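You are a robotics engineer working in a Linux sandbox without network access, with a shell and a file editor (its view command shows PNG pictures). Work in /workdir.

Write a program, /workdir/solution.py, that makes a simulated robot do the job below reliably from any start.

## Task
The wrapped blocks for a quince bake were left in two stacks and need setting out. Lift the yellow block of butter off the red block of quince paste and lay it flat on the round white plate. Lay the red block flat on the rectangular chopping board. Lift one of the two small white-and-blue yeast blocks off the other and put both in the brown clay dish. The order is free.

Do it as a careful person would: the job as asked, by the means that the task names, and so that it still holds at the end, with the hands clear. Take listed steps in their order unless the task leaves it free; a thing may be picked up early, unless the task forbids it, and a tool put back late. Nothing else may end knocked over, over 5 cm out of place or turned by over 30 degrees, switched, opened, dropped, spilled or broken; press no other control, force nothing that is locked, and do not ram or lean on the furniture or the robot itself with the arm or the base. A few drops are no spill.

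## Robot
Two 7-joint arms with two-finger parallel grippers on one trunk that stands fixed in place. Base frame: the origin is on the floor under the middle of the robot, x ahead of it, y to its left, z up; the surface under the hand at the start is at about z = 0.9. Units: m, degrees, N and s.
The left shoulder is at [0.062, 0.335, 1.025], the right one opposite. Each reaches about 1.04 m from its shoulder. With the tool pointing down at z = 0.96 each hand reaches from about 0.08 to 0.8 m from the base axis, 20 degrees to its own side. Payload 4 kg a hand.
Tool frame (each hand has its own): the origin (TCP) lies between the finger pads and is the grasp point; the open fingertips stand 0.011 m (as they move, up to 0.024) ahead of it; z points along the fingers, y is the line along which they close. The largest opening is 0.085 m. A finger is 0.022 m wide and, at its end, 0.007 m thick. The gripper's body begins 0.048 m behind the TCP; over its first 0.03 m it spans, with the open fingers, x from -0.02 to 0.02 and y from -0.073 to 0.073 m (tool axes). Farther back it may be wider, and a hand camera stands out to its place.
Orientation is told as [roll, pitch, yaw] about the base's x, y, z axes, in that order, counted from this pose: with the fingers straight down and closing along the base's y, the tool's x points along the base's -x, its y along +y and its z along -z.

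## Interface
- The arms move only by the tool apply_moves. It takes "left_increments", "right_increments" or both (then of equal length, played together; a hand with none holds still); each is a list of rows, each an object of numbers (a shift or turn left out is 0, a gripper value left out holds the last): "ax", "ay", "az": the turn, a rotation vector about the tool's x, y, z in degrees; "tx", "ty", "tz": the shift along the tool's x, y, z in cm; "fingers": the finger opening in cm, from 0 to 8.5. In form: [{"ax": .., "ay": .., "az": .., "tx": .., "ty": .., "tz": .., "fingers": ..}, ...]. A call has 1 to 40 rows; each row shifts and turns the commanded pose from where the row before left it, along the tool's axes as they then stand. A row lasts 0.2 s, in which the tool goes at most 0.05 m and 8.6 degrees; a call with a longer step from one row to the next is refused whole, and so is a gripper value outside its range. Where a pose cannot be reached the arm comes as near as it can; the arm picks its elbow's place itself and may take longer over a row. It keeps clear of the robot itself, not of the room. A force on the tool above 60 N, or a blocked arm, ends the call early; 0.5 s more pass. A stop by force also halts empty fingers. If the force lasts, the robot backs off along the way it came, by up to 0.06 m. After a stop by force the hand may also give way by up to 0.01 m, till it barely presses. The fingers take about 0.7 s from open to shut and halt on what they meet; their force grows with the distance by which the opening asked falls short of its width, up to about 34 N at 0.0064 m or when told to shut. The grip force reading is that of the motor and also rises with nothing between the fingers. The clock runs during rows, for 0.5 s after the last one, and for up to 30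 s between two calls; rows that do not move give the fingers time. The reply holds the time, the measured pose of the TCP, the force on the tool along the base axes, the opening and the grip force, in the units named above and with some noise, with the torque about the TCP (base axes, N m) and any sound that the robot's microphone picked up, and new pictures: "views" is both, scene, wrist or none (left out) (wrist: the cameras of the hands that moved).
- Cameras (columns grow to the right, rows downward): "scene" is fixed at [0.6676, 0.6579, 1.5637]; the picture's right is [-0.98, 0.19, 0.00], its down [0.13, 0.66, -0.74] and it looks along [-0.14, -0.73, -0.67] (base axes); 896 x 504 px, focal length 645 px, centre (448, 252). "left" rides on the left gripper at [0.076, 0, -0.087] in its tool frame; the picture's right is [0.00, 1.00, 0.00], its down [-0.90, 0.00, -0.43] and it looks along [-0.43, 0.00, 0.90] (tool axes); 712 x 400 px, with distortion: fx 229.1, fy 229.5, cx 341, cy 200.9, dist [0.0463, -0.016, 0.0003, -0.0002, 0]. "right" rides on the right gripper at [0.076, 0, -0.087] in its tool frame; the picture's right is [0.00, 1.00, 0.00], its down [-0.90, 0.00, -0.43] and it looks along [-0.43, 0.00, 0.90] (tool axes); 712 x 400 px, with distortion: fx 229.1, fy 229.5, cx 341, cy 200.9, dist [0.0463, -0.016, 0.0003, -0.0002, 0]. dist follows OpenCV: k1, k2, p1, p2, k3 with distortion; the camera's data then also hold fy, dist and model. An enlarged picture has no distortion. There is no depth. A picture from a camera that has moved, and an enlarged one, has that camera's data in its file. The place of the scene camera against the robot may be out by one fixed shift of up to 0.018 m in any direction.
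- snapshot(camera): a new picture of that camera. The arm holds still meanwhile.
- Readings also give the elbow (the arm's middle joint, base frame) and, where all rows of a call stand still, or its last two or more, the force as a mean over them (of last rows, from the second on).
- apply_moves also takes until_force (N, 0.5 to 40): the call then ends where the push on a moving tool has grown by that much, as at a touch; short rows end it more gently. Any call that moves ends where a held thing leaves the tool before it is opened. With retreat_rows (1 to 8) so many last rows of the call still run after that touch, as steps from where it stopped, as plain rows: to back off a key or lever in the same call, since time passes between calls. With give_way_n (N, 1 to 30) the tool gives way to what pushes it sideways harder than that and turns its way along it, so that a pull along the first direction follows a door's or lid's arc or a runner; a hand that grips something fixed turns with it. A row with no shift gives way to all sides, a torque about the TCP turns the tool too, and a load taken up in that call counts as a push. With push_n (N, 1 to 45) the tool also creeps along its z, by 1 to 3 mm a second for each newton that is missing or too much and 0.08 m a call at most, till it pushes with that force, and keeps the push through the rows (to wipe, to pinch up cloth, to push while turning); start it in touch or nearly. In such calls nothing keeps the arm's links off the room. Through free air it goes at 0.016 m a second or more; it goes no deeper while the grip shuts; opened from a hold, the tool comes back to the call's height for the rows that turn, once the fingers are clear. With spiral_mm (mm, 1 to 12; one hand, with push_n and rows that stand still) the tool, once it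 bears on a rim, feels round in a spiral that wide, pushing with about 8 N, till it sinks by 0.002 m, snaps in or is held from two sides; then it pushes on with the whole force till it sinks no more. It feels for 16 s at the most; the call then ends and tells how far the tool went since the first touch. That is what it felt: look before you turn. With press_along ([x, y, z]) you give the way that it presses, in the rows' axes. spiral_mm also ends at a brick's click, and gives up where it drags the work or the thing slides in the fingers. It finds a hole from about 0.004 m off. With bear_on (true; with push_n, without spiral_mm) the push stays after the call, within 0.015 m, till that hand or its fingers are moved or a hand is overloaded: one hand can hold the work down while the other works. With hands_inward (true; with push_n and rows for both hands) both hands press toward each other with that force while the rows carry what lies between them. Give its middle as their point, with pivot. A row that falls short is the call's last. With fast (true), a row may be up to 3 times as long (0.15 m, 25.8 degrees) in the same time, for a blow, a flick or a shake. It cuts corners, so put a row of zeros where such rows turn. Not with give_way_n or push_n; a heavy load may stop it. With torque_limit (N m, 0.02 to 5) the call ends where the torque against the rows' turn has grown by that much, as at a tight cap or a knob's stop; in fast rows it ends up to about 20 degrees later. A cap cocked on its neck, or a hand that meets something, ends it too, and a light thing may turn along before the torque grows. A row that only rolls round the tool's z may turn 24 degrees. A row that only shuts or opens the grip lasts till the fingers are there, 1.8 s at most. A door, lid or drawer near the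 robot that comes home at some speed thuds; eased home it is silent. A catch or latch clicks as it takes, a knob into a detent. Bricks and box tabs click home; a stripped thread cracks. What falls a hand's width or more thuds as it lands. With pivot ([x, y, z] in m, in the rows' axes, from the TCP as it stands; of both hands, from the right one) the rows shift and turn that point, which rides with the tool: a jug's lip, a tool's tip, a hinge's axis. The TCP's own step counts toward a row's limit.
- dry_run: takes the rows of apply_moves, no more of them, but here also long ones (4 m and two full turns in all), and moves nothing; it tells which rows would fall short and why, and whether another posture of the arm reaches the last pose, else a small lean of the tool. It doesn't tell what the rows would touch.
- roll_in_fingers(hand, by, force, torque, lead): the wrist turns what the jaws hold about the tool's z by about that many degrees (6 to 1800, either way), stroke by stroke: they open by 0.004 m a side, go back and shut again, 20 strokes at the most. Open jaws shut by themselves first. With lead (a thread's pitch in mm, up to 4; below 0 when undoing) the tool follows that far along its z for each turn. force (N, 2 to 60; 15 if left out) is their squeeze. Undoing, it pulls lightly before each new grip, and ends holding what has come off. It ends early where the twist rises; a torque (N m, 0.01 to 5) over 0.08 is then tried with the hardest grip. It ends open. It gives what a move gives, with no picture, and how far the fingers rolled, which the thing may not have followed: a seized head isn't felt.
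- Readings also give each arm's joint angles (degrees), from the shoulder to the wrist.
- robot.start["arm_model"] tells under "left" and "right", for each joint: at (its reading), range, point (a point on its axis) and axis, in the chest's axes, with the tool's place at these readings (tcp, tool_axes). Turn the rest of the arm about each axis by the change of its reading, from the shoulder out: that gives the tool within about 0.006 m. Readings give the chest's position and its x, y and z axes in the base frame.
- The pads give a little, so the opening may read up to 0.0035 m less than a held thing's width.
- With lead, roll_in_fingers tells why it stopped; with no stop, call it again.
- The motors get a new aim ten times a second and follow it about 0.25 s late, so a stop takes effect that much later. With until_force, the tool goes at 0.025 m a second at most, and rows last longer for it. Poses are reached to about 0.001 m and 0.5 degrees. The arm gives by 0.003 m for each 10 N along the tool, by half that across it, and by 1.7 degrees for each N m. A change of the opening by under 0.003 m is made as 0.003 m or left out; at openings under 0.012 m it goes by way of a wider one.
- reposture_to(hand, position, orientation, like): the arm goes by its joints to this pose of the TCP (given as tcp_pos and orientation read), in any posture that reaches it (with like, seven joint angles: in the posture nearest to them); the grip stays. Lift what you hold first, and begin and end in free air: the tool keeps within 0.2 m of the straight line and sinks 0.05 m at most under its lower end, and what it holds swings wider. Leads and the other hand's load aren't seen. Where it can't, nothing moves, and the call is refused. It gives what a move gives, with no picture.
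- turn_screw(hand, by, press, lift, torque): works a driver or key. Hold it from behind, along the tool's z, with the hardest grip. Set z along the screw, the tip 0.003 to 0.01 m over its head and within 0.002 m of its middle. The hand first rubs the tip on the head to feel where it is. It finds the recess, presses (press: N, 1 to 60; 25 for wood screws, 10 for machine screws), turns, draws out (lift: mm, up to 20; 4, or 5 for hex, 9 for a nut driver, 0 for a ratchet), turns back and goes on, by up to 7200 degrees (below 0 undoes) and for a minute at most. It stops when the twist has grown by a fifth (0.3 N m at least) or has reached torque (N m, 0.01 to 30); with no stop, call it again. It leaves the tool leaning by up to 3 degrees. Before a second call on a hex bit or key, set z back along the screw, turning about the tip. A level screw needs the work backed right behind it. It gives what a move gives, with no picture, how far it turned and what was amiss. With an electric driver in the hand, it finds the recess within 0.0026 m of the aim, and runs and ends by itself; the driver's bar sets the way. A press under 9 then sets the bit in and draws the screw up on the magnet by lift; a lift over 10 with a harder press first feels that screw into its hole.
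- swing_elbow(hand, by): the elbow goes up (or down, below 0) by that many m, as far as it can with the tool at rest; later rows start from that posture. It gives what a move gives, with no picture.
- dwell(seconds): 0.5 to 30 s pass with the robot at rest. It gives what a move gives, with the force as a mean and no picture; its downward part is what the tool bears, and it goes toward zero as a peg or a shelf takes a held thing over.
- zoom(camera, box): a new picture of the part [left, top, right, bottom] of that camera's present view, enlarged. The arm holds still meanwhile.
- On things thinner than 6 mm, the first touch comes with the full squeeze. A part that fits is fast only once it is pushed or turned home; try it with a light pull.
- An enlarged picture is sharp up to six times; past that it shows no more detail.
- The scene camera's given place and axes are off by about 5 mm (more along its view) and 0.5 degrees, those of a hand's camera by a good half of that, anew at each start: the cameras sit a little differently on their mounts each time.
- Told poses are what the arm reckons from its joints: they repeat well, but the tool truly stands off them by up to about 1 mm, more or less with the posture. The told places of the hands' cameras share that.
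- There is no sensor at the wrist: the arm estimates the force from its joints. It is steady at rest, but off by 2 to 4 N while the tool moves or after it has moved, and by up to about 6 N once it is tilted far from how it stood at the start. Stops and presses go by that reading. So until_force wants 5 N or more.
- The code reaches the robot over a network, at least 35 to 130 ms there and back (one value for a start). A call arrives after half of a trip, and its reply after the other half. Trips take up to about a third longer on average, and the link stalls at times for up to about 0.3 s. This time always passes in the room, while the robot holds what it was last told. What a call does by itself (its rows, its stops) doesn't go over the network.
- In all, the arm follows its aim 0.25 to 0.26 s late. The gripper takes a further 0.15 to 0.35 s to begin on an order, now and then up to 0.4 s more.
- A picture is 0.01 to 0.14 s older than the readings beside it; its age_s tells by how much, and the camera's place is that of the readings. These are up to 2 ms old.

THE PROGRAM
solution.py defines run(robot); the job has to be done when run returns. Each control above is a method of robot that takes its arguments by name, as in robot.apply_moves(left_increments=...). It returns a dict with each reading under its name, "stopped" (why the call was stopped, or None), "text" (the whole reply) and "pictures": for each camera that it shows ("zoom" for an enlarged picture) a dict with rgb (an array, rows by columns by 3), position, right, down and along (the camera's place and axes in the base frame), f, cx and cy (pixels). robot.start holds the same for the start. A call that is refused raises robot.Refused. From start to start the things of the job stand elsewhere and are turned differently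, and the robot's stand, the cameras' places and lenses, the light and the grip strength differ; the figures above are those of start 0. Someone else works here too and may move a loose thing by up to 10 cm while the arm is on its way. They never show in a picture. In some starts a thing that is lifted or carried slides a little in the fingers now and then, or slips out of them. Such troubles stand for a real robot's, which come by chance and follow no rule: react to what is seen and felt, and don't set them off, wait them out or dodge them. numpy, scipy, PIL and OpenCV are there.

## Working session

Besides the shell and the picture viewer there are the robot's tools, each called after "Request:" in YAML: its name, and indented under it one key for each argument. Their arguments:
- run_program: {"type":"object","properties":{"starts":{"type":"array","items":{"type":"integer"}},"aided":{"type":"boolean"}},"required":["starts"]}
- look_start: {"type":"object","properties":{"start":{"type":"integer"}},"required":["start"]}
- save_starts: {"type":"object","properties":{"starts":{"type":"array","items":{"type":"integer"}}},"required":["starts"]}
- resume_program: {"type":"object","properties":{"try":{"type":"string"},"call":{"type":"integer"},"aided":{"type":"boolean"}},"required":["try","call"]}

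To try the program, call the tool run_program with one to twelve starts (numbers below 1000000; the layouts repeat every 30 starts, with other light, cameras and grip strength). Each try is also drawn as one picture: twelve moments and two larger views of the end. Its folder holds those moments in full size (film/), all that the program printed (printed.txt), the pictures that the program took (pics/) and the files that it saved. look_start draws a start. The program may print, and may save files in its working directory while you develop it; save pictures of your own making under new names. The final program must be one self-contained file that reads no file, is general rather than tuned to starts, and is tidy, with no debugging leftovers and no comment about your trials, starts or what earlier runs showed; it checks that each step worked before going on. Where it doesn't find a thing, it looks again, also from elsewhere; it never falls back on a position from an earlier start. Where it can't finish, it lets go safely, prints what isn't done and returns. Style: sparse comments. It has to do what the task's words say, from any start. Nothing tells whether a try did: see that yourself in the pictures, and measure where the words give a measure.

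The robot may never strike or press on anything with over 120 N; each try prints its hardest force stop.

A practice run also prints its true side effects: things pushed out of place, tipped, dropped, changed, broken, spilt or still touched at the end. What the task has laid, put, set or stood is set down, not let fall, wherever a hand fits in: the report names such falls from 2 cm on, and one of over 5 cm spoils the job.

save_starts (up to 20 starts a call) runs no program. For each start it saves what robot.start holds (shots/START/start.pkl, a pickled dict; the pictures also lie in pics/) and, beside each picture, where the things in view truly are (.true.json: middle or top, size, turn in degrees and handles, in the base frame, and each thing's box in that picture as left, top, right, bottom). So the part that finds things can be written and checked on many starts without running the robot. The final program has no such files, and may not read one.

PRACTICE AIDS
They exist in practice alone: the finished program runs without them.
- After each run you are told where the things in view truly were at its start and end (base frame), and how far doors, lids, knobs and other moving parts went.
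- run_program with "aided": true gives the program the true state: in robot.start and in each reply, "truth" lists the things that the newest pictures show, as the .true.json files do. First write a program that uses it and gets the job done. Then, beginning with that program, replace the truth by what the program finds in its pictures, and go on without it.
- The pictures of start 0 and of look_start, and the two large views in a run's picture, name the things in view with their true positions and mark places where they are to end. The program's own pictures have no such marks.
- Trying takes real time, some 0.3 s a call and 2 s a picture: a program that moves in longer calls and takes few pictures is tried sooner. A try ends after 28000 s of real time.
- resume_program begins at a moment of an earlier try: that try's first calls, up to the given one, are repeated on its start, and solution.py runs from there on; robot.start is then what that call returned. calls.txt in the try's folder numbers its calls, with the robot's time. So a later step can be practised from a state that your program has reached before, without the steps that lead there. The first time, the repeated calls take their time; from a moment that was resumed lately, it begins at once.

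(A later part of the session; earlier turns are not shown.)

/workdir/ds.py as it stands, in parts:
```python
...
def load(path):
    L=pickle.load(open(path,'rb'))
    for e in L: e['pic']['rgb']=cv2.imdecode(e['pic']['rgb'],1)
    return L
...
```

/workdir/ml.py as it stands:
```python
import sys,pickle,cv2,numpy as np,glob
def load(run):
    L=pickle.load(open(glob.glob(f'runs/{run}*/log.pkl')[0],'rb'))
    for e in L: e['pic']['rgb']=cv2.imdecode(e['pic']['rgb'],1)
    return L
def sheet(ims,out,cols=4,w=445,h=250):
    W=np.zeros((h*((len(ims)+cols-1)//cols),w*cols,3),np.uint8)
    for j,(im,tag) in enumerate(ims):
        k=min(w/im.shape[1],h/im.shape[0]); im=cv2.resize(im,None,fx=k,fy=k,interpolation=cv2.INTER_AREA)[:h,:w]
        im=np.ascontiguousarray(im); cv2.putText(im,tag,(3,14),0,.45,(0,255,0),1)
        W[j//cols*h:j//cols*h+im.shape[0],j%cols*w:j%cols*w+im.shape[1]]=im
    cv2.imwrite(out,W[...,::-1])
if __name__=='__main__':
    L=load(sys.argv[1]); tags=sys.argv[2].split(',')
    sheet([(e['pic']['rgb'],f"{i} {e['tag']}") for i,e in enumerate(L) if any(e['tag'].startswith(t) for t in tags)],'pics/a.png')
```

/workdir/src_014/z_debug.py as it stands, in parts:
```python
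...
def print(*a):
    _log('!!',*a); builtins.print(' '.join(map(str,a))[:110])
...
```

Request:
run_program:
  starts: [72,73,74,75,76,77,78,79]
  aided: true

```text
start 72: the program ran to its end; ended at 242 s after 207 calls; force stops 0; side effects: none; picture: runs/015_start72/film.png
truly, at the start (base frame, m): butter pack middle [0.608, -0.01, 0.97], turned -90.0 degrees; dessert plate top [0.624, 0.318, 0.904], turned 129.0 degrees; quince paste pack middle [0.608, -0.01, 0.925], turned 0.0 degrees; wooden board middle [0.838, -0.01, 0.909], turned -90.0 degrees; yeast pack middle [0.608, -0.17, 0.952], turned -90.0 degrees; clay dish top [0.782, -0.27, 0.906], turned -73.0 degrees; yeast pack middle [0.608, -0.17, 0.917], turned -90.0 degrees; dessert plate middle [0.624, 0.318, 0.91], turned 129.0 degrees; wide top drawer middle [0.659, 0.245, 0.734], slid to 0.0 (shut 0.0, open 0.4)
truly, at the end (base frame, m): butter pack middle [0.624, 0.32, 0.929], turned -15.0 degrees; dessert plate top [0.624, 0.319, 0.904], turned 130.0 degrees; quince paste pack middle [0.838, -0.008, 0.943], turned 0.0 degrees; wooden board middle [0.838, -0.01, 0.909], turned -90.0 degrees; yeast pack middle [0.801, -0.268, 0.923], turned -80.0 degrees; clay dish top [0.782, -0.27, 0.906], turned -73.0 degrees; yeast pack middle [0.755, -0.273, 0.923], turned -80.0 degrees; serving spoon middle [0.724, 0.533, 1.066], turned -118.0 degrees; nylon turner middle [0.707, 0.563, 1.035], turned -179.0 degrees; ladle middle [0.727, 0.59, 1.052], turned 118.0 degrees; dessert plate middle [0.624, 0.319, 0.91], turned 130.0 degrees
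truly, parts that move: wide top drawer slides from 0 (shut) to 400 (open) mm: 0 at the start, 0 to 0 on the way, 0 at the end; soap pump slides from 0 (shut) to 18 (open) mm: -0 at the start, -0 to -0 on the way, -0 at the end; wide middle drawer slides from 0 (shut) to 400 (open) mm: 0 at the start, 0 to 0 on the way, 0 at the end
butter: test: the held thing left the tool
butter: the fingers did not close on it
butter: the fingers did not close on it
quince: test: the held thing left the tool
quince: test: the held thing left the tool
All four blocks are set out.

start 73: the program ran to its end; ended at 336 s after 270 calls; force stops 0; side effects: none; picture: runs/015_start73/film.png
truly, at the start (base frame, m): butter pack middle [0.46, 0.09, 0.97], turned -90.0 degrees; dessert plate top [0.548, 0.379, 0.904], turned 97.0 degrees; quince paste pack middle [0.46, 0.09, 0.925], turned 0.0 degrees; wooden board middle [0.695, 0.068, 0.909], turned -15.0 degrees; yeast pack middle [0.46, -0.07, 0.952], turned -90.0 degrees; clay dish top [0.459, -0.287, 0.906], turned -54.0 degrees; yeast pack middle [0.46, -0.07, 0.917], turned -90.0 degrees; clay dish middle [0.459, -0.287, 0.921], turned -54.0 degrees; dessert plate middle [0.548, 0.379, 0.91], turned 97.0 degrees
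truly, at the end (base frame, m): butter pack middle [0.55, 0.379, 0.927], turned 15.0 degrees; dessert plate top [0.548, 0.379, 0.904], turned 97.0 degrees; quince paste pack middle [0.693, 0.064, 0.943], turned -15.0 degrees; wooden board middle [0.694, 0.067, 0.909], turned -15.0 degrees; yeast pack middle [0.484, -0.287, 0.923], turned 170.0 degrees; clay dish top [0.458, -0.286, 0.906], turned -54.0 degrees; yeast pack middle [0.434, -0.283, 0.923], turned -90.0 degrees; clay dish middle [0.458, -0.286, 0.921], turned -54.0 degrees; water filter lever middle [0.851, -0.39, 1.183], turned to 0.0 degrees (shut 0.0, open 80.0); dessert plate middle [0.548, 0.379, 0.91], turned 97.0 degrees
truly, parts that move: water filter lever turns from 0 (shut) to 80 (open) degrees: 0 at the start, 0 to 0 on the way, 0 at the end; wide top drawer slides from 0 (shut) to 400 (open) mm: 0 at the start, 0 to 0 on the way, 0 at the end; soap pump slides from 0 (shut) to 18 (open) mm: -0 at the start, -0 to -0 on the way, -0 at the end; wide middle drawer slides from 0 (shut) to 400 (open) mm: 0 at the start, 0 to 0 on the way, 0 at the end
butter: test: the held thing left the tool
butter: test: the held thing left the tool
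quince: test: the held thing left the tool
quince: test: the held thing left the tool
first yeast: test: the held thing left the tool
first yeast: test: the held thing left the tool
first yeast: it is not where it was
second yeast: test: the held thing left the tool
second yeast: test: the held thing left the tool
All four blocks are set out.

start 74: the program ran to its end; ended at 263 s after 207 calls; force stops 0; side effects: none; picture: runs/015_start74/film.png
truly, at the start (base frame, m): butter pack middle [0.45, 0.191, 0.97], turned -90.0 degrees; dessert plate top [0.423, 0.461, 0.904], turned -30.0 degrees; quince paste pack middle [0.45, 0.191, 0.925], turned 0.0 degrees; wooden board middle [0.68, 0.191, 0.909], turned -90.0 degrees; yeast pack middle [0.45, 0.031, 0.952], turned -90.0 degrees; clay dish top [0.61, -0.14, 0.906], turned -82.0 degrees; yeast pack middle [0.45, 0.031, 0.917], turned -90.0 degrees; clay dish middle [0.61, -0.14, 0.921], turned -82.0 degrees; dessert plate middle [0.423, 0.461, 0.91], turned -30.0 degrees; serving spoon middle [0.624, 0.582, 1.066], turned -119.0 degrees; soap pump middle [0.804, -0.049, 1.054], slid to -0.0 (shut 0.0, open 0.018); nylon turner middle [0.607, 0.613, 1.035], turned -179.0 degrees
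truly, at the end (base frame, m): butter pack middle [0.421, 0.46, 0.927], turned 0.0 degrees; dessert plate top [0.423, 0.461, 0.904], turned -30.0 degrees; quince paste pack middle [0.68, 0.189, 0.943], turned 0.0 degrees; wooden board middle [0.681, 0.191, 0.909], turned -90.0 degrees; yeast pack middle [0.633, -0.141, 0.923], turned -170.0 degrees; clay dish top [0.61, -0.14, 0.906], turned -82.0 degrees; yeast pack middle [0.588, -0.149, 0.923], turned -170.0 degrees; serving spoon middle [0.624, 0.582, 1.066], turned -119.0 degrees; nylon turner middle [0.607, 0.613, 1.035], turned -179.0 degrees; whisk middle [0.678, 0.605, 1.084], turned -14.0 degrees; ladle middle [0.627, 0.64, 1.052], turned 118.0 degrees; dessert plate middle [0.423, 0.461, 0.91], turned -30.0 degrees
truly, parts that move: soap pump slides from 0 (shut) to 18 (open) mm: -0 at the start, -0 to -0 on the way, -0 at the end; wide top drawer slides from 0 (shut) to 400 (open) mm: 0 at the start, 0 to 0 on the way, 0 at the end; front right burner knob turns from 0 (shut) to 170 (open) degrees: 0 at the start, 0 to 0 on the way, 0 at the end; wide middle drawer slides from 0 (shut) to 400 (open) mm: 0 at the start, 0 to 0 on the way, 0 at the end
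butter: test: the held thing left the tool
butter: test: the held thing left the tool
quince: test: the held thing left the tool
first yeast: test: the held thing left the tool
second yeast: test: the held thing left the tool
All four blocks are set out.

start 75: the program ran to its end; ended at 305 s after 260 calls; force stops 0; side effects: none; picture: runs/015_start75/film.png
truly, at the start (base frame, m): butter pack middle [0.446, -0.01, 0.97], turned -90.0 degrees; dessert plate top [0.451, 0.323, 0.904], turned -86.0 degrees; quince paste pack middle [0.446, -0.01, 0.925], turned 0.0 degrees; wooden board middle [0.74, 0.196, 0.909], turned -128.0 degrees; yeast pack middle [0.446, -0.17, 0.952], turned -90.0 degrees; clay dish top [0.56, -0.372, 0.906], turned 90.0 degrees; yeast pack middle [0.446, -0.17, 0.917], turned -90.0 degrees; dessert plate middle [0.451, 0.323, 0.91], turned -86.0 degrees; clay dish middle [0.56, -0.372, 0.921], turned 90.0 degrees
truly, at the end (base frame, m): butter pack middle [0.453, 0.32, 0.927], turned 15.0 degrees; dessert plate top [0.452, 0.322, 0.904], turned -87.0 degrees; quince paste pack middle [0.736, 0.191, 0.943], turned -38.0 degrees; wooden board middle [0.738, 0.195, 0.909], turned -128.0 degrees; yeast pack middle [0.586, -0.374, 0.923], turned -180.0 degrees; clay dish top [0.56, -0.373, 0.906], turned 90.0 degrees; yeast pack middle [0.54, -0.373, 0.923], turned 0.0 degrees; serving spoon middle [0.674, 0.532, 1.066], turned -119.0 degrees; nylon turner middle [0.657, 0.563, 1.035], turned -179.0 degrees; ladle middle [0.677, 0.59, 1.052], turned 118.0 degrees; dessert plate middle [0.452, 0.322, 0.91], turned -87.0 degrees; clay dish middle [0.56, -0.373, 0.921], turned 90.0 degrees; whisk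 middle [0.728, 0.555, 1.084], turned -14.0 degrees; soap pump middle [0.8, -0.25, 1.054], slid to -0.0 (shut 0.0, open 0.018)
truly, parts that move: soap pump slides from 0 (shut) to 18 (open) mm: -0 at the start, -0 to -0 on the way, -0 at the end; wide top drawer slides from 0 (shut) to 400 (open) mm: 0 at the start, 0 to 0 on the way, 0 at the end; wide middle drawer slides from 0 (shut) to 400 (open) mm: 0 at the start, 0 to 0 on the way, 0 at the end
butter: test: the held thing left the tool
quince: test: the held thing left the tool
quince: test: the held thing left the tool
first yeast: test: the held thing left the tool
first yeast: test: the held thing left the tool
second yeast: test: the held thing left the tool
second yeast: test: the held thing left the tool
All four blocks are set out.

start 76: the program ran to its end; ended at 257 s after 215 calls; force stops 0; side effects: none; picture: runs/015_start76/film.png
truly, at the start (base frame, m): butter pack middle [0.55, 0.08, 0.97], turned -90.0 degrees; dessert plate top [0.718, 0.375, 0.904], turned -112.0 degrees; quince paste pack middle [0.55, 0.08, 0.925], turned 0.0 degrees; wooden board middle [0.761, 0.073, 0.909], turned -90.0 degrees; yeast pack middle [0.55, -0.08, 0.952], turned -90.0 degrees; clay dish top [0.537, -0.198, 0.906], turned 79.0 degrees; yeast pack middle [0.55, -0.08, 0.917], turned -90.0 degrees; clay dish middle [0.537, -0.198, 0.921], turned 79.0 degrees; dessert plate middle [0.718, 0.375, 0.91], turned -112.0 degrees
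truly, at the end (base frame, m): butter pack middle [0.717, 0.376, 0.926], turned 1.0 degrees; dessert plate top [0.717, 0.375, 0.904], turned -111.0 degrees; quince paste pack middle [0.761, 0.074, 0.943], turned 0.0 degrees; wooden board middle [0.761, 0.073, 0.909], turned -90.0 degrees; yeast pack middle [0.565, -0.202, 0.923], turned 20.0 degrees; clay dish top [0.537, -0.198, 0.906], turned 79.0 degrees; yeast pack middle [0.511, -0.199, 0.926], turned 143.0 degrees; clay dish middle [0.537, -0.198, 0.921], turned 79.0 degrees
truly, parts that move: wide top drawer slides from 0 (shut) to 400 (open) mm: 0 at the start, 0 to 0 on the way, 0 at the end; soap pump slides from 0 (shut) to 18 (open) mm: -0 at the start, -0 to -0 on the way, -0 at the end; wide middle drawer slides from 0 (shut) to 400 (open) mm: 0 at the start, 0 to 0 on the way, 0 at the end
butter: test: the held thing left the tool
butter: test: the held thing left the tool
quince: test: the held thing left the tool
first yeast: test: the held thing left the tool
second yeast: test: the held thing left the tool
second yeast: test: the held thing left the tool
All four blocks are set out.

start 77: the program ran to its end; ended at 217 s after 173 calls; force stops 0; side effects: none; picture: runs/015_start77/film.png
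truly, at the start (base frame, m): butter pack middle [0.5, 0.203, 0.97], turned -90.0 degrees; dessert plate top [0.472, 0.482, 0.904], turned -131.0 degrees; quince paste pack middle [0.5, 0.203, 0.925], turned 0.0 degrees; wooden board middle [0.708, 0.161, 0.909], turned 0.0 degrees; yeast pack middle [0.5, 0.043, 0.952], turned -90.0 degrees; clay dish top [0.5, -0.259, 0.906], turned 23.0 degrees; yeast pack middle [0.5, 0.043, 0.917], turned -90.0 degrees; dessert plate middle [0.472, 0.482, 0.91], turned -131.0 degrees; clay dish middle [0.5, -0.259, 0.921], turned 23.0 degrees
truly, at the end (base frame, m): butter pack middle [0.469, 0.481, 0.927], turned 0.0 degrees; dessert plate top [0.471, 0.481, 0.904], turned -131.0 degrees; quince paste pack middle [0.708, 0.16, 0.943], turned 0.0 degrees; wooden board middle [0.708, 0.161, 0.909], turned 0.0 degrees; yeast pack middle [0.517, -0.246, 0.923], turned -150.0 degrees; clay dish top [0.5, -0.259, 0.906], turned 23.0 degrees; yeast pack middle [0.476, -0.271, 0.923], turned -150.0 degrees; clay dish middle [0.5, -0.259, 0.921], turned 23.0 degrees; serving spoon middle [0.674, 0.582, 1.066], turned -119.0 degrees; dessert plate middle [0.471, 0.481, 0.91], turned -131.0 degrees; nylon turner middle [0.657, 0.613, 1.035], turned -179.0 degrees; ladle middle [0.677, 0.64, 1.052], turned 118.0 degrees; whisk middle [0.728, 0.605, 1.084], turned -14.0 degrees
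truly, parts that move: wide top drawer slides from 0 (shut) to 400 (open) mm: 0 at the start, 0 to 0 on the way, 0 at the end; soap pump slides from 0 (shut) to 18 (open) mm: -0 at the start, -0 to -0 on the way, -0 at the end; wide middle drawer slides from 0 (shut) to 400 (open) mm: 0 at the start, 0 to 0 on the way, 0 at the end; front right burner knob turns from 0 (shut) to 170 (open) degrees: 0 at the start, 0 to 0 on the way, 0 at the end
butter: test: the held thing left the tool
butter: test: the held thing left the tool
second yeast: test: the held thing left the tool
All four blocks are set out.

start 78: the program ran to its end; ended at 258 s after 233 calls; force stops 0; side effects: none; picture: runs/015_start78/film.png
truly, at the start (base frame, m): butter pack middle [0.5, 0.002, 0.97], turned -90.0 degrees; dessert plate top [0.623, 0.375, 0.904], turned -80.0 degrees; quince paste pack middle [0.5, 0.002, 0.925], turned 0.0 degrees; wooden board middle [0.68, 0.107, 0.909], turned -88.0 degrees; yeast pack middle [0.5, -0.158, 0.952], turned -90.0 degrees; clay dish top [0.694, -0.263, 0.906], turned -131.0 degrees; yeast pack middle [0.5, -0.158, 0.917], turned -90.0 degrees; dessert plate middle [0.623, 0.375, 0.91], turned -80.0 degrees; wide top drawer middle [0.609, 0.295, 0.734], slid to 0.0 (shut 0.0, open 0.4)
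truly, at the end (base frame, m): butter pack middle [0.623, 0.375, 0.929], turned 0.0 degrees; dessert plate top [0.623, 0.377, 0.904], turned -78.0 degrees; quince paste pack middle [0.682, 0.103, 0.943], turned 2.0 degrees; wooden board middle [0.68, 0.107, 0.909], turned -88.0 degrees; yeast pack middle [0.717, -0.262, 0.923], turned -90.0 degrees; clay dish top [0.694, -0.263, 0.906], turned -131.0 degrees; yeast pack middle [0.669, -0.262, 0.926], turned -63.0 degrees; water filter lever middle [0.851, -0.44, 1.183], turned to 0.0 degrees (shut 0.0, open 80.0); serving spoon middle [0.674, 0.582, 1.066], turned -119.0 degrees; nylon turner middle [0.657, 0.613, 1.035], turned -179.0 degrees; dessert plate middle [0.623, 0.377, 0.91], turned -78.0 degrees; ladle middle [0.677, 0.64, 1.052], turned 118.0 degrees; whisk middle [0.728, 0.605, 1.084], turned -14.0 degrees
truly, parts that move: wide top drawer slides from 0 (shut) to 400 (open) mm: 0 at the start, 0 to 0 on the way, 0 at the end; water filter lever turns from 0 (shut) to 80 (open) degrees: 0 at the start, 0 to 0 on the way, 0 at the end; soap pump slides from 0 (shut) to 18 (open) mm: -0 at the start, -0 to -0 on the way, -0 at the end; wide middle drawer slides from 0 (shut) to 400 (open) mm: 0 at the start, 0 to 0 on the way, 0 at the end; tap temperature collar turns from 0 (shut) to 60 (open) degrees: 0 at the start, 0 to 0 on the way, 0 at the end; tap lever turns from 0 (shut) to 28 (open) degrees: -0 at the start, -0 to -0 on the way, -0 at the end
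butter: test: the held thing left the tool
butter: test: the held thing left the tool
quince: test: the held thing left the tool
first yeast: test: the held thing left the tool
second yeast: test: the held thing left the tool
second yeast: test: the held thing left the tool
All four blocks are set out.

start 79: the program ran to its end; ended at 273 s after 226 calls; force stops 0; side effects: none; picture: runs/015_start79/film.png
truly, at the start (base frame, m): butter pack middle [0.5, 0.227, 0.97], turned -90.0 degrees; dessert plate top [0.642, 0.402, 0.904], turned 94.0 degrees; quince paste pack middle [0.5, 0.227, 0.925], turned 0.0 degrees; wooden board middle [0.71, 0.184, 0.909], turned 179.0 degrees; yeast pack middle [0.5, 0.067, 0.952], turned -90.0 degrees; clay dish top [0.577, -0.232, 0.906], turned 84.0 degrees; yeast pack middle [0.5, 0.067, 0.917], turned -90.0 degrees; dessert plate middle [0.642, 0.402, 0.91], turned 94.0 degrees; clay dish middle [0.577, -0.232, 0.921], turned 84.0 degrees; serving spoon middle [0.674, 0.582, 1.066], turned -119.0 degrees; nylon turner middle [0.657, 0.613, 1.035], turned -179.0 degrees; ladle middle [0.677, 0.64, 1.052], turned 118.0 degrees; whisk middle [0.728, 0.605, 1.084], turned -14.0 degrees; utensil holder middle [0.69, 0.615, 0.99], turned -90.0 degrees; skimmer middle [0.713, 0.642, 1.047], turned 50.0 degrees
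truly, at the end (base frame, m): butter pack middle [0.642, 0.405, 0.929], turned 0.0 degrees; dessert plate top [0.642, 0.402, 0.904], turned 94.0 degrees; quince paste pack middle [0.71, 0.186, 0.943], turned -1.0 degrees; wooden board middle [0.71, 0.184, 0.909], turned 179.0 degrees; yeast pack middle [0.599, -0.236, 0.923], turned 180.0 degrees; clay dish top [0.577, -0.232, 0.906], turned 84.0 degrees; yeast pack middle [0.552, -0.236, 0.923], turned -90.0 degrees; serving spoon middle [0.674, 0.582, 1.066], turned -119.0 degrees; clay dish middle [0.577, -0.232, 0.921], turned 84.0 degrees; nylon turner middle [0.657, 0.613, 1.035], turned -179.0 degrees; ladle middle [0.677, 0.64, 1.052], turned 118.0 degrees; whisk middle [0.728, 0.605, 1.084], turned -14.0 degrees
truly, parts that move: wide top drawer slides from 0 (shut) to 400 (open) mm: 0 at the start, 0 to 0 on the way, 0 at the end; soap pump slides from 0 (shut) to 18 (open) mm: -0 at the start, -0 to -0 on the way, -0 at the end; wide middle drawer slides from 0 (shut) to 400 (open) mm: 0 at the start, 0 to 0 on the way, 0 at the end
quince: test: the held thing left the tool
quince: test: the held thing left the tool
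first yeast: test: the held thing left the tool
first yeast: test: the held thing left the tool
second yeast: test: the held thing left the tool
second yeast: stopped in row 5 (right hand): the held thing left the tool; the commanded pose is now the measu
All four blocks are set out.
```

```bash
cd /workdir && for f in runs/015*/log.txt; do awk '/TEST DROP/{p=1} p&&/^   locate /{print substr(FILENAME,15,2), $0; p=0}' $f | sed 's/  */ /g; s/locate //' | cut -c1-130; done; echo; grep -v "cpu\|cand\|   pic\|in-hand" runs/015_start72/log.txt | awk '/TEST DROP/{p=1} p' | sed 's/ elb.*\] j / j /' | cut -c1-160 | head -42
```

```text
72 butter [0.6083 0.1734 0.92 ] up2 tilt0 yaw132 m0.79 | err [ -2.7 -2.6 -10. ] true yaw-48 tilt22 
72 quince [ 0.609 -0.0044 0.925 ] up2 tilt0 yaw0 m0.96 | err [-1. 2.6 0. ] true yaw0 tilt0 
72 quince [ 0.8416 -0.0176 0.942 ] up2 tilt0 yaw-0 m0.96 | err [-0.4 3.4 -1. ] true yaw0 tilt0 
73 butter [0.4621 0.1004 0.97 ] up2 tilt0 yaw95 m0.96 | err [-0.9 -1.6 0. ] true yaw-85 tilt0 
73 butter [0.543 0.3627 0.929 ] up2 tilt0 yaw10 m0.98 | err [ 0. -1.3 0. ] true yaw9 tilt5 
73 quince [0.4632 0.0852 0.925 ] up2 tilt0 yaw0 m0.98 | err [-0.8 -1.8 0. ] true yaw0 tilt0 
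73 quince [0.4632 0.0858 0.925 ] up2 tilt0 yaw0 m0.97 | err [-0.8 -2.2 0. ] true yaw0 tilt0 
73 yeast [ 0.4744 -0.1385 0.9175] up2 tilt0 yaw66 m0.96 | err [0.4 4.5 0.5] true yaw-114 tilt0 
73 yeast [ 0.4816 -0.2701 0.9235] up2 tilt0 yaw31 m0.96 | err [1.6 3.9 0.5] true yaw-150 tilt0 
73 yeast [ 0.4368 -0.2732 0.9235] up2 tilt0 yaw81 m0.95 | err [1.8 4.8 0.5] true yaw-99 tilt0 
73 yeast [ 0.4379 -0.2687 0.9235] up2 tilt0 yaw79 m0.95 | err [1.9 4.3 0.5] true yaw-101 tilt0 
74 butter [0.4254 0.2768 0.9435] up2 tilt32 yaw116 m0.91 | err [-2.6 -1.2 -1.5] true yaw-65 tilt34 
74 butter [0.424 0.2767 0.9415] up2 tilt32 yaw121 m0.91 | err [-3. -1.3 -2.5] true yaw-60 tilt34 
74 quince [0.3922 0.1875 0.925 ] up2 tilt0 yaw1 m0.98 | err [-2.8 -1.5 0. ] true yaw1 tilt0 
74 yeast [ 0.6316 -0.1426 0.9235] up2 tilt0 yaw4 m0.87 | err [-0.4 -5.6 0.5] true yaw-176 tilt0 
74 yeast [ 0.5843 -0.1435 0.9235] up2 tilt0 yaw0 m0.84 | err [ 0.3 -5.5 0.5] true yaw179 tilt0 
75 butter [0.4478 0.3033 0.929 ] up2 tilt0 yaw1 m0.94 | err [-4.2 -2.7 1. ] true yaw0 tilt7 
75 quince [0.6402 0.1192 0.9426] up2 tilt0 yaw156 m0.87 | err [-4.8 -1.8 -0.4] true yaw-24 tilt0 
75 quince [0.6292 0.1189 0.942 ] up2 tilt0 yaw157 m0.90 | err [-4.8 -2.1 -1. ] true yaw-23 tilt0 
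75 yeast [ 0.4771 -0.2153 0.9175] up2 tilt0 yaw91 m0.97 | err [ 2.1 -1.3 0.5] true yaw-89 tilt0 
75 yeast [ 0.5698 -0.3576 0.9269] up2 tilt8 yaw26 m0.89 | err [ 2.8 -2.6 3.9] true yaw-153 tilt90 
75 yeast [ 0.4576 -0.1887 0.9175] up2 tilt0 yaw90 m0.96 | err [ 1.6 -0.7 0.5] true yaw-90 tilt0 
75 yeast [ 0.5092 -0.299 0.9175] up2 tilt0 yaw102 m0.92 | err [ 2.2 -1. 0.5] true yaw-78 tilt0 
76 butter [0.6894 0.322 0.9377] up2 tilt12 yaw164 m0.97 | err [-1.6 1. 0.7] true yaw-16 tilt13 
76 butter [0.6964 0.3302 0.9362] up2 tilt16 yaw159 m0.94 | err [-0.6 1.2 1.2] true yaw-21 tilt16 
76 quince [0.548 0.0867 0.925 ] up2 tilt0 yaw-0 m0.98 | err [0. 2.7 0. ] true yaw0 tilt0 
76 yeast [ 0.5303 -0.1988 0.9235] up2 tilt0 yaw164 m0.92 | err [-2.7 -1.8 0.5] true yaw-15 tilt90 
76 yeast [ 0.5059 -0.1878 0.926 ] up0 tilt0 yaw143 m0.94 | err [-2.1 -2.8 0. ] true yaw-56 tilt90 
76 yeast [ 0.5097 -0.1886 0.926 ] up0 tilt0 yaw85 m0.89 | err [-1.3 -2.6 0. ] true yaw154 tilt90 
77 butter [0.4776 0.4808 0.929 ] up2 tilt0 yaw-1 m0.97 | err [ 3.6 -0.2 2. ] true yaw-1 tilt3 
77 butter [0.4776 0.4805 0.929 ] up2 tilt0 yaw-1 m0.96 | err [ 3.6 -0.5 2. ] true yaw-1 tilt3 
77 yeast [ 0.483 -0.1337 0.9175] up2 tilt0 yaw55 m0.97 | err [-1. 2.3 0.5] true yaw-125 tilt0 
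78 butter [0.5966 0.2702 0.9399] up2 tilt0 yaw155 m0.97 | err [ 2.6 -2.8 0.9] true yaw-26 tilt2 
78 butter [0.6257 0.3736 0.929 ] up2 tilt0 yaw0 m0.98 | err [ 3.7 -2.4 2. ] true yaw0 tilt3 
78 quince [0.6306 0.0834 0.942 ] up2 tilt0 yaw23 m0.97 | err [ 2.6 -3.6 -1. ] true yaw23 tilt0 
78 yeast [ 0.5732 -0.1947 0.9175] up2 tilt0 yaw86 m0.98 | err [-2.8 -0.7 0.5] true yaw-94 tilt0 
78 yeast [ 0.5752 -0.2076 0.9175] up2 tilt0 yaw32 m0.98 | err [-2.8 -0.6 0.5] true yaw-147 tilt90 
78 yeast [ 0.6012 -0.2433 0.92 ] up0 tilt0 yaw70 m0.97 | err [-3.8 -0.3 0. ] true yaw-109 tilt90 
79 quince [0.4549 0.2333 0.925 ] up2 tilt0 yaw-0 m0.97 | err [-0.1 2.3 0. ] true yaw0 tilt0 
79 quince [0.4277 0.2362 0.925 ] up2 tilt0 yaw-1 m0.97 | err [-0.3 2.2 0. ] true yaw-1 tilt0 
79 yeast [ 0.5386 -0.0471 0.9175] up2 tilt0 yaw58 m0.97 | err [-0.4 -4.1 0.5] true yaw-122 tilt0 
79 yeast [ 0.594 -0.2342 0.9235] up2 tilt0 yaw2 m0.96 | err [-1. -4.2 0.5] true yaw-177 tilt0 
79 yeast [0.5076 0.0535 0.9175] up2 tilt0 yaw88 m0.98 | err [ 0.6 -3.5 0.5] true yaw-92 tilt0 

   TEST DROP butter row 8
   mv l 1  t 32.6 [0.6184, 0.2271, 0.978] [-0.2, 25.0, 144.4] w 0.0557 0.9 F [0.7, -0.8, 1.6] j [-14, 27, -26, 93, 0, 40, 28]  
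!! butter: test: the held thing left the tool
   mv l 1  t 33.6 [0.6186, 0.2282, 0.9764] [-0.2, 25.0, 144.5] w 0.0676 0.1 F [0.7, 1.1, 0.4] j [-14, 27, -26, 93, 0, 40, 28]  
   mv l 5  t 35.2 [0.5975, 0.2425, 1.031] [-0.3, 25.1, 144.4] w 0.0676 0.1 F [0.8, 0.9, -0.5] j [-18, 22, -28, 91, -2, 48, 31]  
   mv l 1  t 36.5 [0.5975, 0.2424, 1.0309] [-0.3, 25.0, 144.4] w 0.0851 0.0 F [0.7, 0.9, -0.6] j [-18, 22, -28, 91, -3, 48, 31]  
   mv l 4  t 38.1 [0.5068, 0.2153, 1.0826] [0.2, 24.9, 165.0] w 0.0851 0.1 F [-0.6, 0.4, 1.0] j [-9, 5, -24, 101, 2, 50, -1]  
   mv l 2  t 39.4 [0.5728, 0.2339, 1.0815] [0.0, 25.0, 168.9] w 0.0851 0.0 F [0.8, 0.9, 0.6] j [-3, 13, -16, 92, 5, 51, -4]  
   mv l 3  t 40.9 [0.5261, 0.2327, 1.1511] [0.2, 25.2, 167.6] w 0.0851 0.0 F [1.1, 1.8, -0.3] j [-4, 5, -17, 88, 1, 62, 0]  
   mv l 3  t 42.9 [0.4939, 0.2056, 1.0399] [-0.2, 25.0, 163.2] w 0.0851 0.0 F [0.8, 1.0, 1.2] j [-2, 5, -19, 108, 3, 42, -1]  
   mv l 2  t 44.0 [0.5614, 0.1861, 1.039] [0.0, 24.6, 163.2] w 0.0851 0.0 F [-1.3, 1.5, 0.5] j [2, 15, -18, 97, 7, 44, -5]  
   refit True plate [0.6234 0.3169 0.9075] up2 tilt0 yaw-8 m0.96 | err [-0.6 -1.1 -2.5] true yaw129 tilt0 
   locate  butter [0.6083 0.1734 0.92  ] up2 tilt0 yaw132 m0.79 | err [ -2.7  -2.6 -10. ] true yaw-48 tilt22 
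>> pick ['butter']
   mv l 1  t 45.2 [0.5613, 0.1861, 1.039] [0.0, 24.9, 163.2] w 0.0851 0.1 F [-0.9, 1.8, 0.7] j [2, 15, -18, 97, 7, 44, -5]  
   mv l 6  t 47.0 [0.5946, 0.1896, 0.9699] [-0.1, 24.8, 132.1] w 0.0851 0.1 F [-0.7, 0.8, -0.1] j [-20, 30, -39, 94, 6, 41, 33]  
   seen_by  butter [0.6094 0.1751 0.92  ] up2 tilt0 yaw132 m0.82 | err [ -1.6  -0.9 -10. ] true yaw-48 tilt22 ['trim', 11.1, 0.0]
   mv l 1  t 47.8 [0.5939, 0.1907, 0.9688] [0.1, 25.3, 132.3] w 0.0851 0.2 F [-0.8, 0.6, 0.0] j [-21, 30, -39, 95, 6, 40, 33]  
   mv l 10 8 t 50.4 [0.6081, 0.1764, 0.9257] [-0.1, 24.8, 132.2] w 0.0851 0.2 F [0.3, 0.4, -0.6] j [-16, 35, -36, 95, 8, 35, 31]  
   seen_by  butter [0.6101 0.1749 0.92  ] up2 tilt0 yaw132 m0.94 | err [ -0.9  -1.1 -10. ] true yaw-48 tilt22 ['trim', 7.4, 0.0]
   mv l 2  t 51.9 [0.6089, 0.1764, 0.9259] [-0.3, 24.6, 132.1] w 0.0669 27.5 F [0.5, -0.2, -0.8] j [-15, 35, -35, 95, 9, 35, 30]  
!! butter: the fingers did not close on it
   mv l 4 6 t 53.1 [0.6088, 0.1765, 0.9249] [-0.2, 24.6, 132.2] w 0.0655 24.3 F [0.4, -0.9, -1.2] j [-15, 35, -35, 95, 9, 35, 30] stopped in row 4 (left hand): 
   mv l 1  t 54.3 [0.6087, 0.1767, 0.9248] [0.0, 25.0, 132.3] w 0.0781 0.0 F [0.6, -0.3, -0.7] j [-16, 35, -36, 95, 8, 35, 31]  
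   mv l 4  t 55.7 [0.5913, 0.1957, 0.9795] [-0.1, 25.0, 132.3] w 0.0781 0.0 F [0.6, 0.9, -1.2] j [-21, 29, -39, 94, 5, 42, 34]  
   mv l 1  t 57.2 [0.5914, 0.1955, 0.9797] [-0.1, 25.0, 132.2] w 0.0847 0.1 F [0.5, 0.7, -1.3] j [-21, 29, -39, 94, 5, 42, 34]  
   mv l 6  t 59.2 [0.4968, 0.1731, 1.0399] [-0.1, 25.1, 159.7] w 0.0851 0.0 F [-0.2, 1.9, 0.4] j [-6, 8, -29, 106, 6, 42, -5]  
   mv l 2  t 60.2 [0.5651, 0.1866, 1.039] [0.3, 24.6, 163.8] w 0.0851 0.1 F [-0.4, 0.5, 0.7] j [-4, 16, -26, 96, 11, 45, -8]  
   locate  butter [0.6062 0.1719 0.92  ] up2 tilt0 yaw131 m0.83 | err [-1.8 -2.1 -9. ] true yaw-49 tilt20 
>> pick ['butter']
   mv l 1  t 61.4 [0.5647, 0.1875, 1.0387] [0.2, 24.7, 163.8] w 0.0847 0.0 F [0.1, 0.5, 0.3] j [-4, 16, -26, 96, 11, 45, -9]  
   mv l 7  t 63.3 [0.5914, 0.1885, 0.9701] [-0.2, 24.9, 130.8] w 0.0847 0.2 F [-0.3, 0.5, -1.7] j [-19, 29, -36, 94, 3, 41, 36]  
   seen_by  butter [0.6075 0.1724 0.92  ] up2 tilt0 yaw131 m0.83 | err [-0.5 -1.6 -9. ] true yaw-49 tilt20 ['trim', 10.7, 0.0]
   mv l 1  t 64.2 [0.5941, 0.1878, 0.9685] [-0.3, 24.9, 130.8] w 0.0847 0.1 F [-1.3, 0.9, -2.2] j [-18, 30, -36, 94, 3, 41, 36]  
   mv l 10 8 t 66.8 [0.6066, 0.1738, 0.9263] [0.5, 25.1, 131.2] w 0.0847 0.0 F [-0.4, 1.6, 0.0] j [-15, 34, -34, 95, 5, 35, 35]  
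   seen_by  butter [0.6081 0.172  0.92  ] up2 tilt0 yaw131 m0.96 | err [ 0.1 -2.  -9. ] true yaw-49 tilt20 ['trim', 6.7, 0.0]
   mv l 2  t 69.1 [0.6063, 0.1738, 0.9255] [0.6, 25.1, 131.2] w 0.0659 30.1 F [0.0, 1.3, -0.4] j [-15, 34, -34, 95, 5, 35, 35]  
!! butter: the fingers did not close on it
   mv l 4 6 t 70.5 [0.607, 0.1747, 0.9219] [0.3, 25.1, 131.2] w 0.0644 23.9 F [0.7, 2.2, 0.8] j [-15, 35, -33, 95, 5, 35, 35] stopped in row 4 (left hand): the 
   mv l 1  t 71.7 [0.6066, 0.1735, 0.9217] [0.3, 25.1, 131.1] w 0.0768 0.1 F [0.7, 0.4, -0.8] j [-15, 35, -33, 95, 5, 35, 35]  
   mv l 5  t 73.2 [0.5894, 0.1927, 0.9764] [0.2, 25.1, 131.2] w 0.0768 0.1 F [1.0, -0.2, -2.6] j [-20, 29, -37, 94, 2, 42, 38]  
   mv l 1  t 74.4 [0.5894, 0.1926, 0.9764] [0.2, 25.1, 131.2] w 0.0851 0.0 F [1.0, -0.1, -2.8] j [-20, 29, -37, 94, 2, 42, 38]  
```

```bash
cd /workdir && grep -v "cpu\|in-hand\|   mv " runs/015_start72/log.txt | awk '/TEST DROP/{p=1} p' | cut -c1-140 | head -48; cat sh.py; cat ev2.py
```

```text
   TEST DROP butter row 8
!! butter: test: the held thing left the tool
   pic 7 ['locate'] [104, 12, 494, 232]
   pic 8 ['locate'] [144, 74, 535, 293]
     cand butter [0.6089 0.1748 0.9323] up2 tilt0 yaw132 m0.68 | err [-2.1 -1.2  2.3] true yaw-48 tilt22
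     cand butter [0.6089 0.1748 0.9326] up2 tilt0 yaw132 m0.68 | err [-2.1 -1.2  2.6] true yaw-48 tilt22
     cand butter [0.6089 0.1749 0.9329] up2 tilt0 yaw132 m0.68 | err [-2.1 -1.1  2.9] true yaw-48 tilt22
   pic 9 ['leads'] [82, 15, 579, 294]
     cand butter [0.6076 0.1723 0.925 ] up2 tilt0 yaw131 m0.67 | err [-3.4 -3.7 -5. ] true yaw-48 tilt22
     cand butter [0.6081 0.1753 0.95  ] up2 tilt0 yaw131 m0.70 | err [-2.9 -0.7 20. ] true yaw-48 tilt22
     cand butter [0.5995 0.1856 0.97  ] up2 tilt0 yaw128 m0.52 | err [-11.5   9.6  40. ] true yaw-48 tilt22
   pic 10 ['locate'] [150, 4, 532, 219]
   pic 11 ['locate'] [150, 75, 533, 290]
     cand butter [0.6084 0.1733 0.9302] up2 tilt0 yaw132 m0.79 | err [-2.6 -2.7  0.2] true yaw-48 tilt22
     cand butter [0.6084 0.1733 0.9306] up2 tilt0 yaw132 m0.79 | err [-2.6 -2.7  0.6] true yaw-48 tilt22
     cand butter [0.6084 0.1732 0.9304] up2 tilt0 yaw132 m0.79 | err [-2.6 -2.8  0.4] true yaw-48 tilt22
   refit True plate [0.6234 0.3169 0.9075] up2 tilt0 yaw-8 m0.96 | err [-0.6 -1.1 -2.5] true yaw129 tilt0 
   locate  butter [0.6083 0.1734 0.92  ] up2 tilt0 yaw132 m0.79 | err [ -2.7  -2.6 -10. ] true yaw-48 tilt22 
>> pick ['butter']
   pic 12 ['seen_by'] [126, 94, 559, 337]
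   seen_by  butter [0.6094 0.1751 0.92  ] up2 tilt0 yaw132 m0.82 | err [ -1.6  -0.9 -10. ] true yaw-48 tilt22 ['trim', 11.1, 0.0]
   pic 13 ['seen_by'] [43, 64, 640, 400]
   seen_by  butter [0.6101 0.1749 0.92  ] up2 tilt0 yaw132 m0.94 | err [ -0.9  -1.1 -10. ] true yaw-48 tilt22 ['trim', 7.4, 0.0]
!! butter: the fingers did not close on it
   pic 14 ['locate'] [115, 22, 487, 231]
   pic 15 ['locate'] [153, 79, 526, 289]
     cand butter [0.6062 0.1719 0.9228] up2 tilt0 yaw131 m0.83 | err [-1.8 -2.1 -6.2] true yaw-49 tilt20
     cand butter [0.6063 0.1718 0.9231] up2 tilt0 yaw131 m0.83 | err [-1.7 -2.2 -5.9] true yaw-49 tilt20
     cand butter [0.6063 0.1719 0.9227] up2 tilt0 yaw131 m0.83 | err [-1.7 -2.1 -6.3] true yaw-49 tilt20
   locate  butter [0.6062 0.1719 0.92  ] up2 tilt0 yaw131 m0.83 | err [-1.8 -2.1 -9. ] true yaw-49 tilt20 
>> pick ['butter']
   pic 16 ['seen_by'] [125, 93, 558, 336]
   seen_by  butter [0.6075 0.1724 0.92  ] up2 tilt0 yaw131 m0.83 | err [-0.5 -1.6 -9. ] true yaw-49 tilt20 ['trim', 10.7, 0.0]
   pic 17 ['seen_by'] [45, 66, 639, 400]
   seen_by  butter [0.6081 0.172  0.92  ] up2 tilt0 yaw131 m0.96 | err [ 0.1 -2.  -9. ] true yaw-49 tilt20 ['trim', 6.7, 0.0]
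!! butter: the fingers did not close on it
   pic 18 ['locate'] [119, 24, 485, 230]
   pic 19 ['locate'] [157, 80, 523, 286]
     cand butter [0.6077 0.1715 0.9152] up2 tilt0 yaw131 m0.94 | err [-0.3 -0.5 -4.8] true yaw-49 tilt0
     cand butter [0.6077 0.1715 0.9153] up2 tilt0 yaw131 m0.94 | err [-0.3 -0.5 -4.7] true yaw-49 tilt0
     cand butter [0.6077 0.1715 0.9153] up2 tilt0 yaw131 m0.94 | err [-0.3 -0.5 -4.7] true yaw-49 tilt0
   locate  butter [0.6078 0.1715 0.92  ] up2 tilt0 yaw131 m0.94 | err [-0.2 -0.5  0. ] true yaw-49 tilt0 
>> pick ['butter']
   pic 20 ['seen_by'] [124, 93, 556, 336]
   seen_by  butter [0.6086 0.1716 0.92  ] up2 tilt0 yaw131 m0.99 | err [ 0.6 -0.4  0. ] true yaw-49 tilt0 ['trim', 1.5, 0.0]
   pic 21 ['seen_by'] [44, 66, 638, 400]
   seen_by  butter [0.609  0.1717 0.92  ] up2 tilt0 yaw131 m0.99 | err [ 1.  -0.3  0. ] true yaw-49 tilt0 ['trim', 0.9, 0.0]
   pic 22 ['remember'] [0, 0, 712, 400]
"""python3 sh.py run i,j,k [kind]: pictures with true outlines, and the colour map"""
import sys
from ev import *
import ml
L=ds.load(glob.glob(f'runs/{sys.argv[1]}/log.pkl')[0]); ims=[]
for i in map(int,sys.argv[2].split(',')):
    e=L[i]; v=mkview(e); T=truth(e)
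    if len(sys.argv)>3:
        k=sys.argv[3]; ims+=[(draw(v,[t for t in T if t.kind==k]),f'{i} {e["tag"]}'),(np.repeat((v.colours[k]*255).astype(np.uint8)[...,None],3,2),k)]
    else: ims.append((draw(v,[]),f'{i} {e["tag"]}'))
ml.sheet(ims,'pics/a.png',*((2,712,400) if len(ims)<=6 else (3,534,300)))
"""python3 ev2.py glob [variant]: locate pairs and survey views against the truth"""
import sys
from ev import *
exec(open('src/a_head.py').read()+open('src/b_vision.py').read()+open('src/c_arm.py').read()+open('src/d_plan.py').read()+open('src/e_job.py').read())
if len(sys.argv)>3: exec(open(sys.argv[3]).read())
def mk(e):
    h=e['tag'].split(':')[1]; r=e['r']
    R=Rotation.from_euler('xyz',r[h+'_orientation'],degrees=True).as_matrix()@np.diag([-1.,1,-1])
    return View(e['pic'],np.array(r[h+'_tcp_pos']),R,r[h+'_gripper_width'],0.)
def tr(e): return [(Thing(t['kind'],np.array(t['centre']),turn(UP,t['yaw']),SIZE[t['kind']]),t['tilt']) for t in ds.things(e)]
stats={}
def job(T,skip):
    j=Job.__new__(Job); j.things={}; j.hints={}
    for t in T:
        if t is skip or (t.kind=='yeast'==skip.kind and apart(t.pos,skip.pos)<.015): continue
        j.things[t.kind if t.kind!='yeast' else 'second yeast']=t
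    return j
def score(tag,f,i,t,found):
    if not found: print(f,i,tag,t.kind,'NONE'); return
    b=found[0]
    d=(b.pos-t.pos)*1000; rest=max([x.match for x in found if apart(x.pos,b.pos)>.045]+[0])
    stats.setdefault((tag,t.kind),[]).append([np.hypot(*d[:2]),abs(d[2]),b.match,rest])
    if np.hypot(*d[:2])>(6 if tag=='locate' else 25) or b.match<(.78 if tag=='locate' else .55) or rest>b.match-.1 or (tag=='locate' and (b.tilt>1 or b.upright_axis!=2)):
        print(f,i,tag,t.kind,d.round(1),'m%.2f'%b.match,'rest%.2f'%rest,'up',b.upright_axis,'tilt%.0f'%b.tilt)
for f in sorted(sum([glob.glob(f'runs/{g}/log.pkl') for g in sys.argv[1].split(',')],[])):
    L=ds.load(f); f=f[5:-8]; i=0; n=0
    while i<len(L)-1:
        e=L[i]
        if e['tag'].startswith('locate') and 'l' in sys.argv[2]:
            n+=1
            if 'start15' in f and 2<n<14: i+=2; continue
            V=[mk(e),mk(L[i+1])]; TT=tr(L[i+1]); T=[t for t,_ in TT]
            c=V[1].eye+V[1].axes[2]*.2
            B=[(t,tl) for t,tl in TT if t.kind in PLACE_OF]
            if B:
                t,tl=min(B,key=lambda b:apart(b[0].pos,c)-b[0].pos[2]*.5)
                moved=min([apart(t.pos,u.pos) for u,_ in tr(e)]+[1])>.003
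                if tl<3 and apart(t.pos,c)<.04 and not moved:
                    score('locate',f,i,t,job(T,t).candidates('first yeast' if t.kind=='yeast' else t.kind,V,t.pos,.18,posed))
            i+=2; continue
        if i==0 and 's' in sys.argv[2]:
            V=[mk(e),mk(L[1])]; T=[t for t,_ in tr(e)+tr(L[1])]
            for k in('plate','board','dish','butter','yeast'):
                t=max([t for t in T if t.kind==k],key=lambda t:t.pos[2],default=None)
                if t is None: print(f,k,'no truth'); continue
                j=job([],t)
                F=sorted([x for v in V for x in j.candidates('first yeast' if k=='yeast' else k,[v],WORK_MIDDLE,WORK_SPAN)[:4]],key=lambda x:-x.match-.1*lies_flat(x))
                score('survey',f,i,t,F)
        i+=1
np.set_printoptions(suppress=True,precision=2,linewidth=200)
for k,s in sorted(stats.items()): s=np.array(s); print(k,len(s),'mean',s.mean(0),'max',s.max(0),'minmatch',s[:,2].min().round(2))
```

```bash
cd /workdir && python3 sh.py 015_start72 7,8,10,11,12,13; python3 - <<'EOF'
import pickle
L=pickle.load(open('/workdir/runs/015_start72/log.pkl','rb'))
print([t for t in L[8]['truth'] if 'butter' in t['name']])
EOF
```

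```text
[{'name': 'butter pack', 'centre': [0.611, 0.176, 0.93], 'size': [0.1, 0.06, 0.04], 'yaw': -48.0, 'tilt': 22, 'foot_top_z': [0.9, 0.959]}]
```

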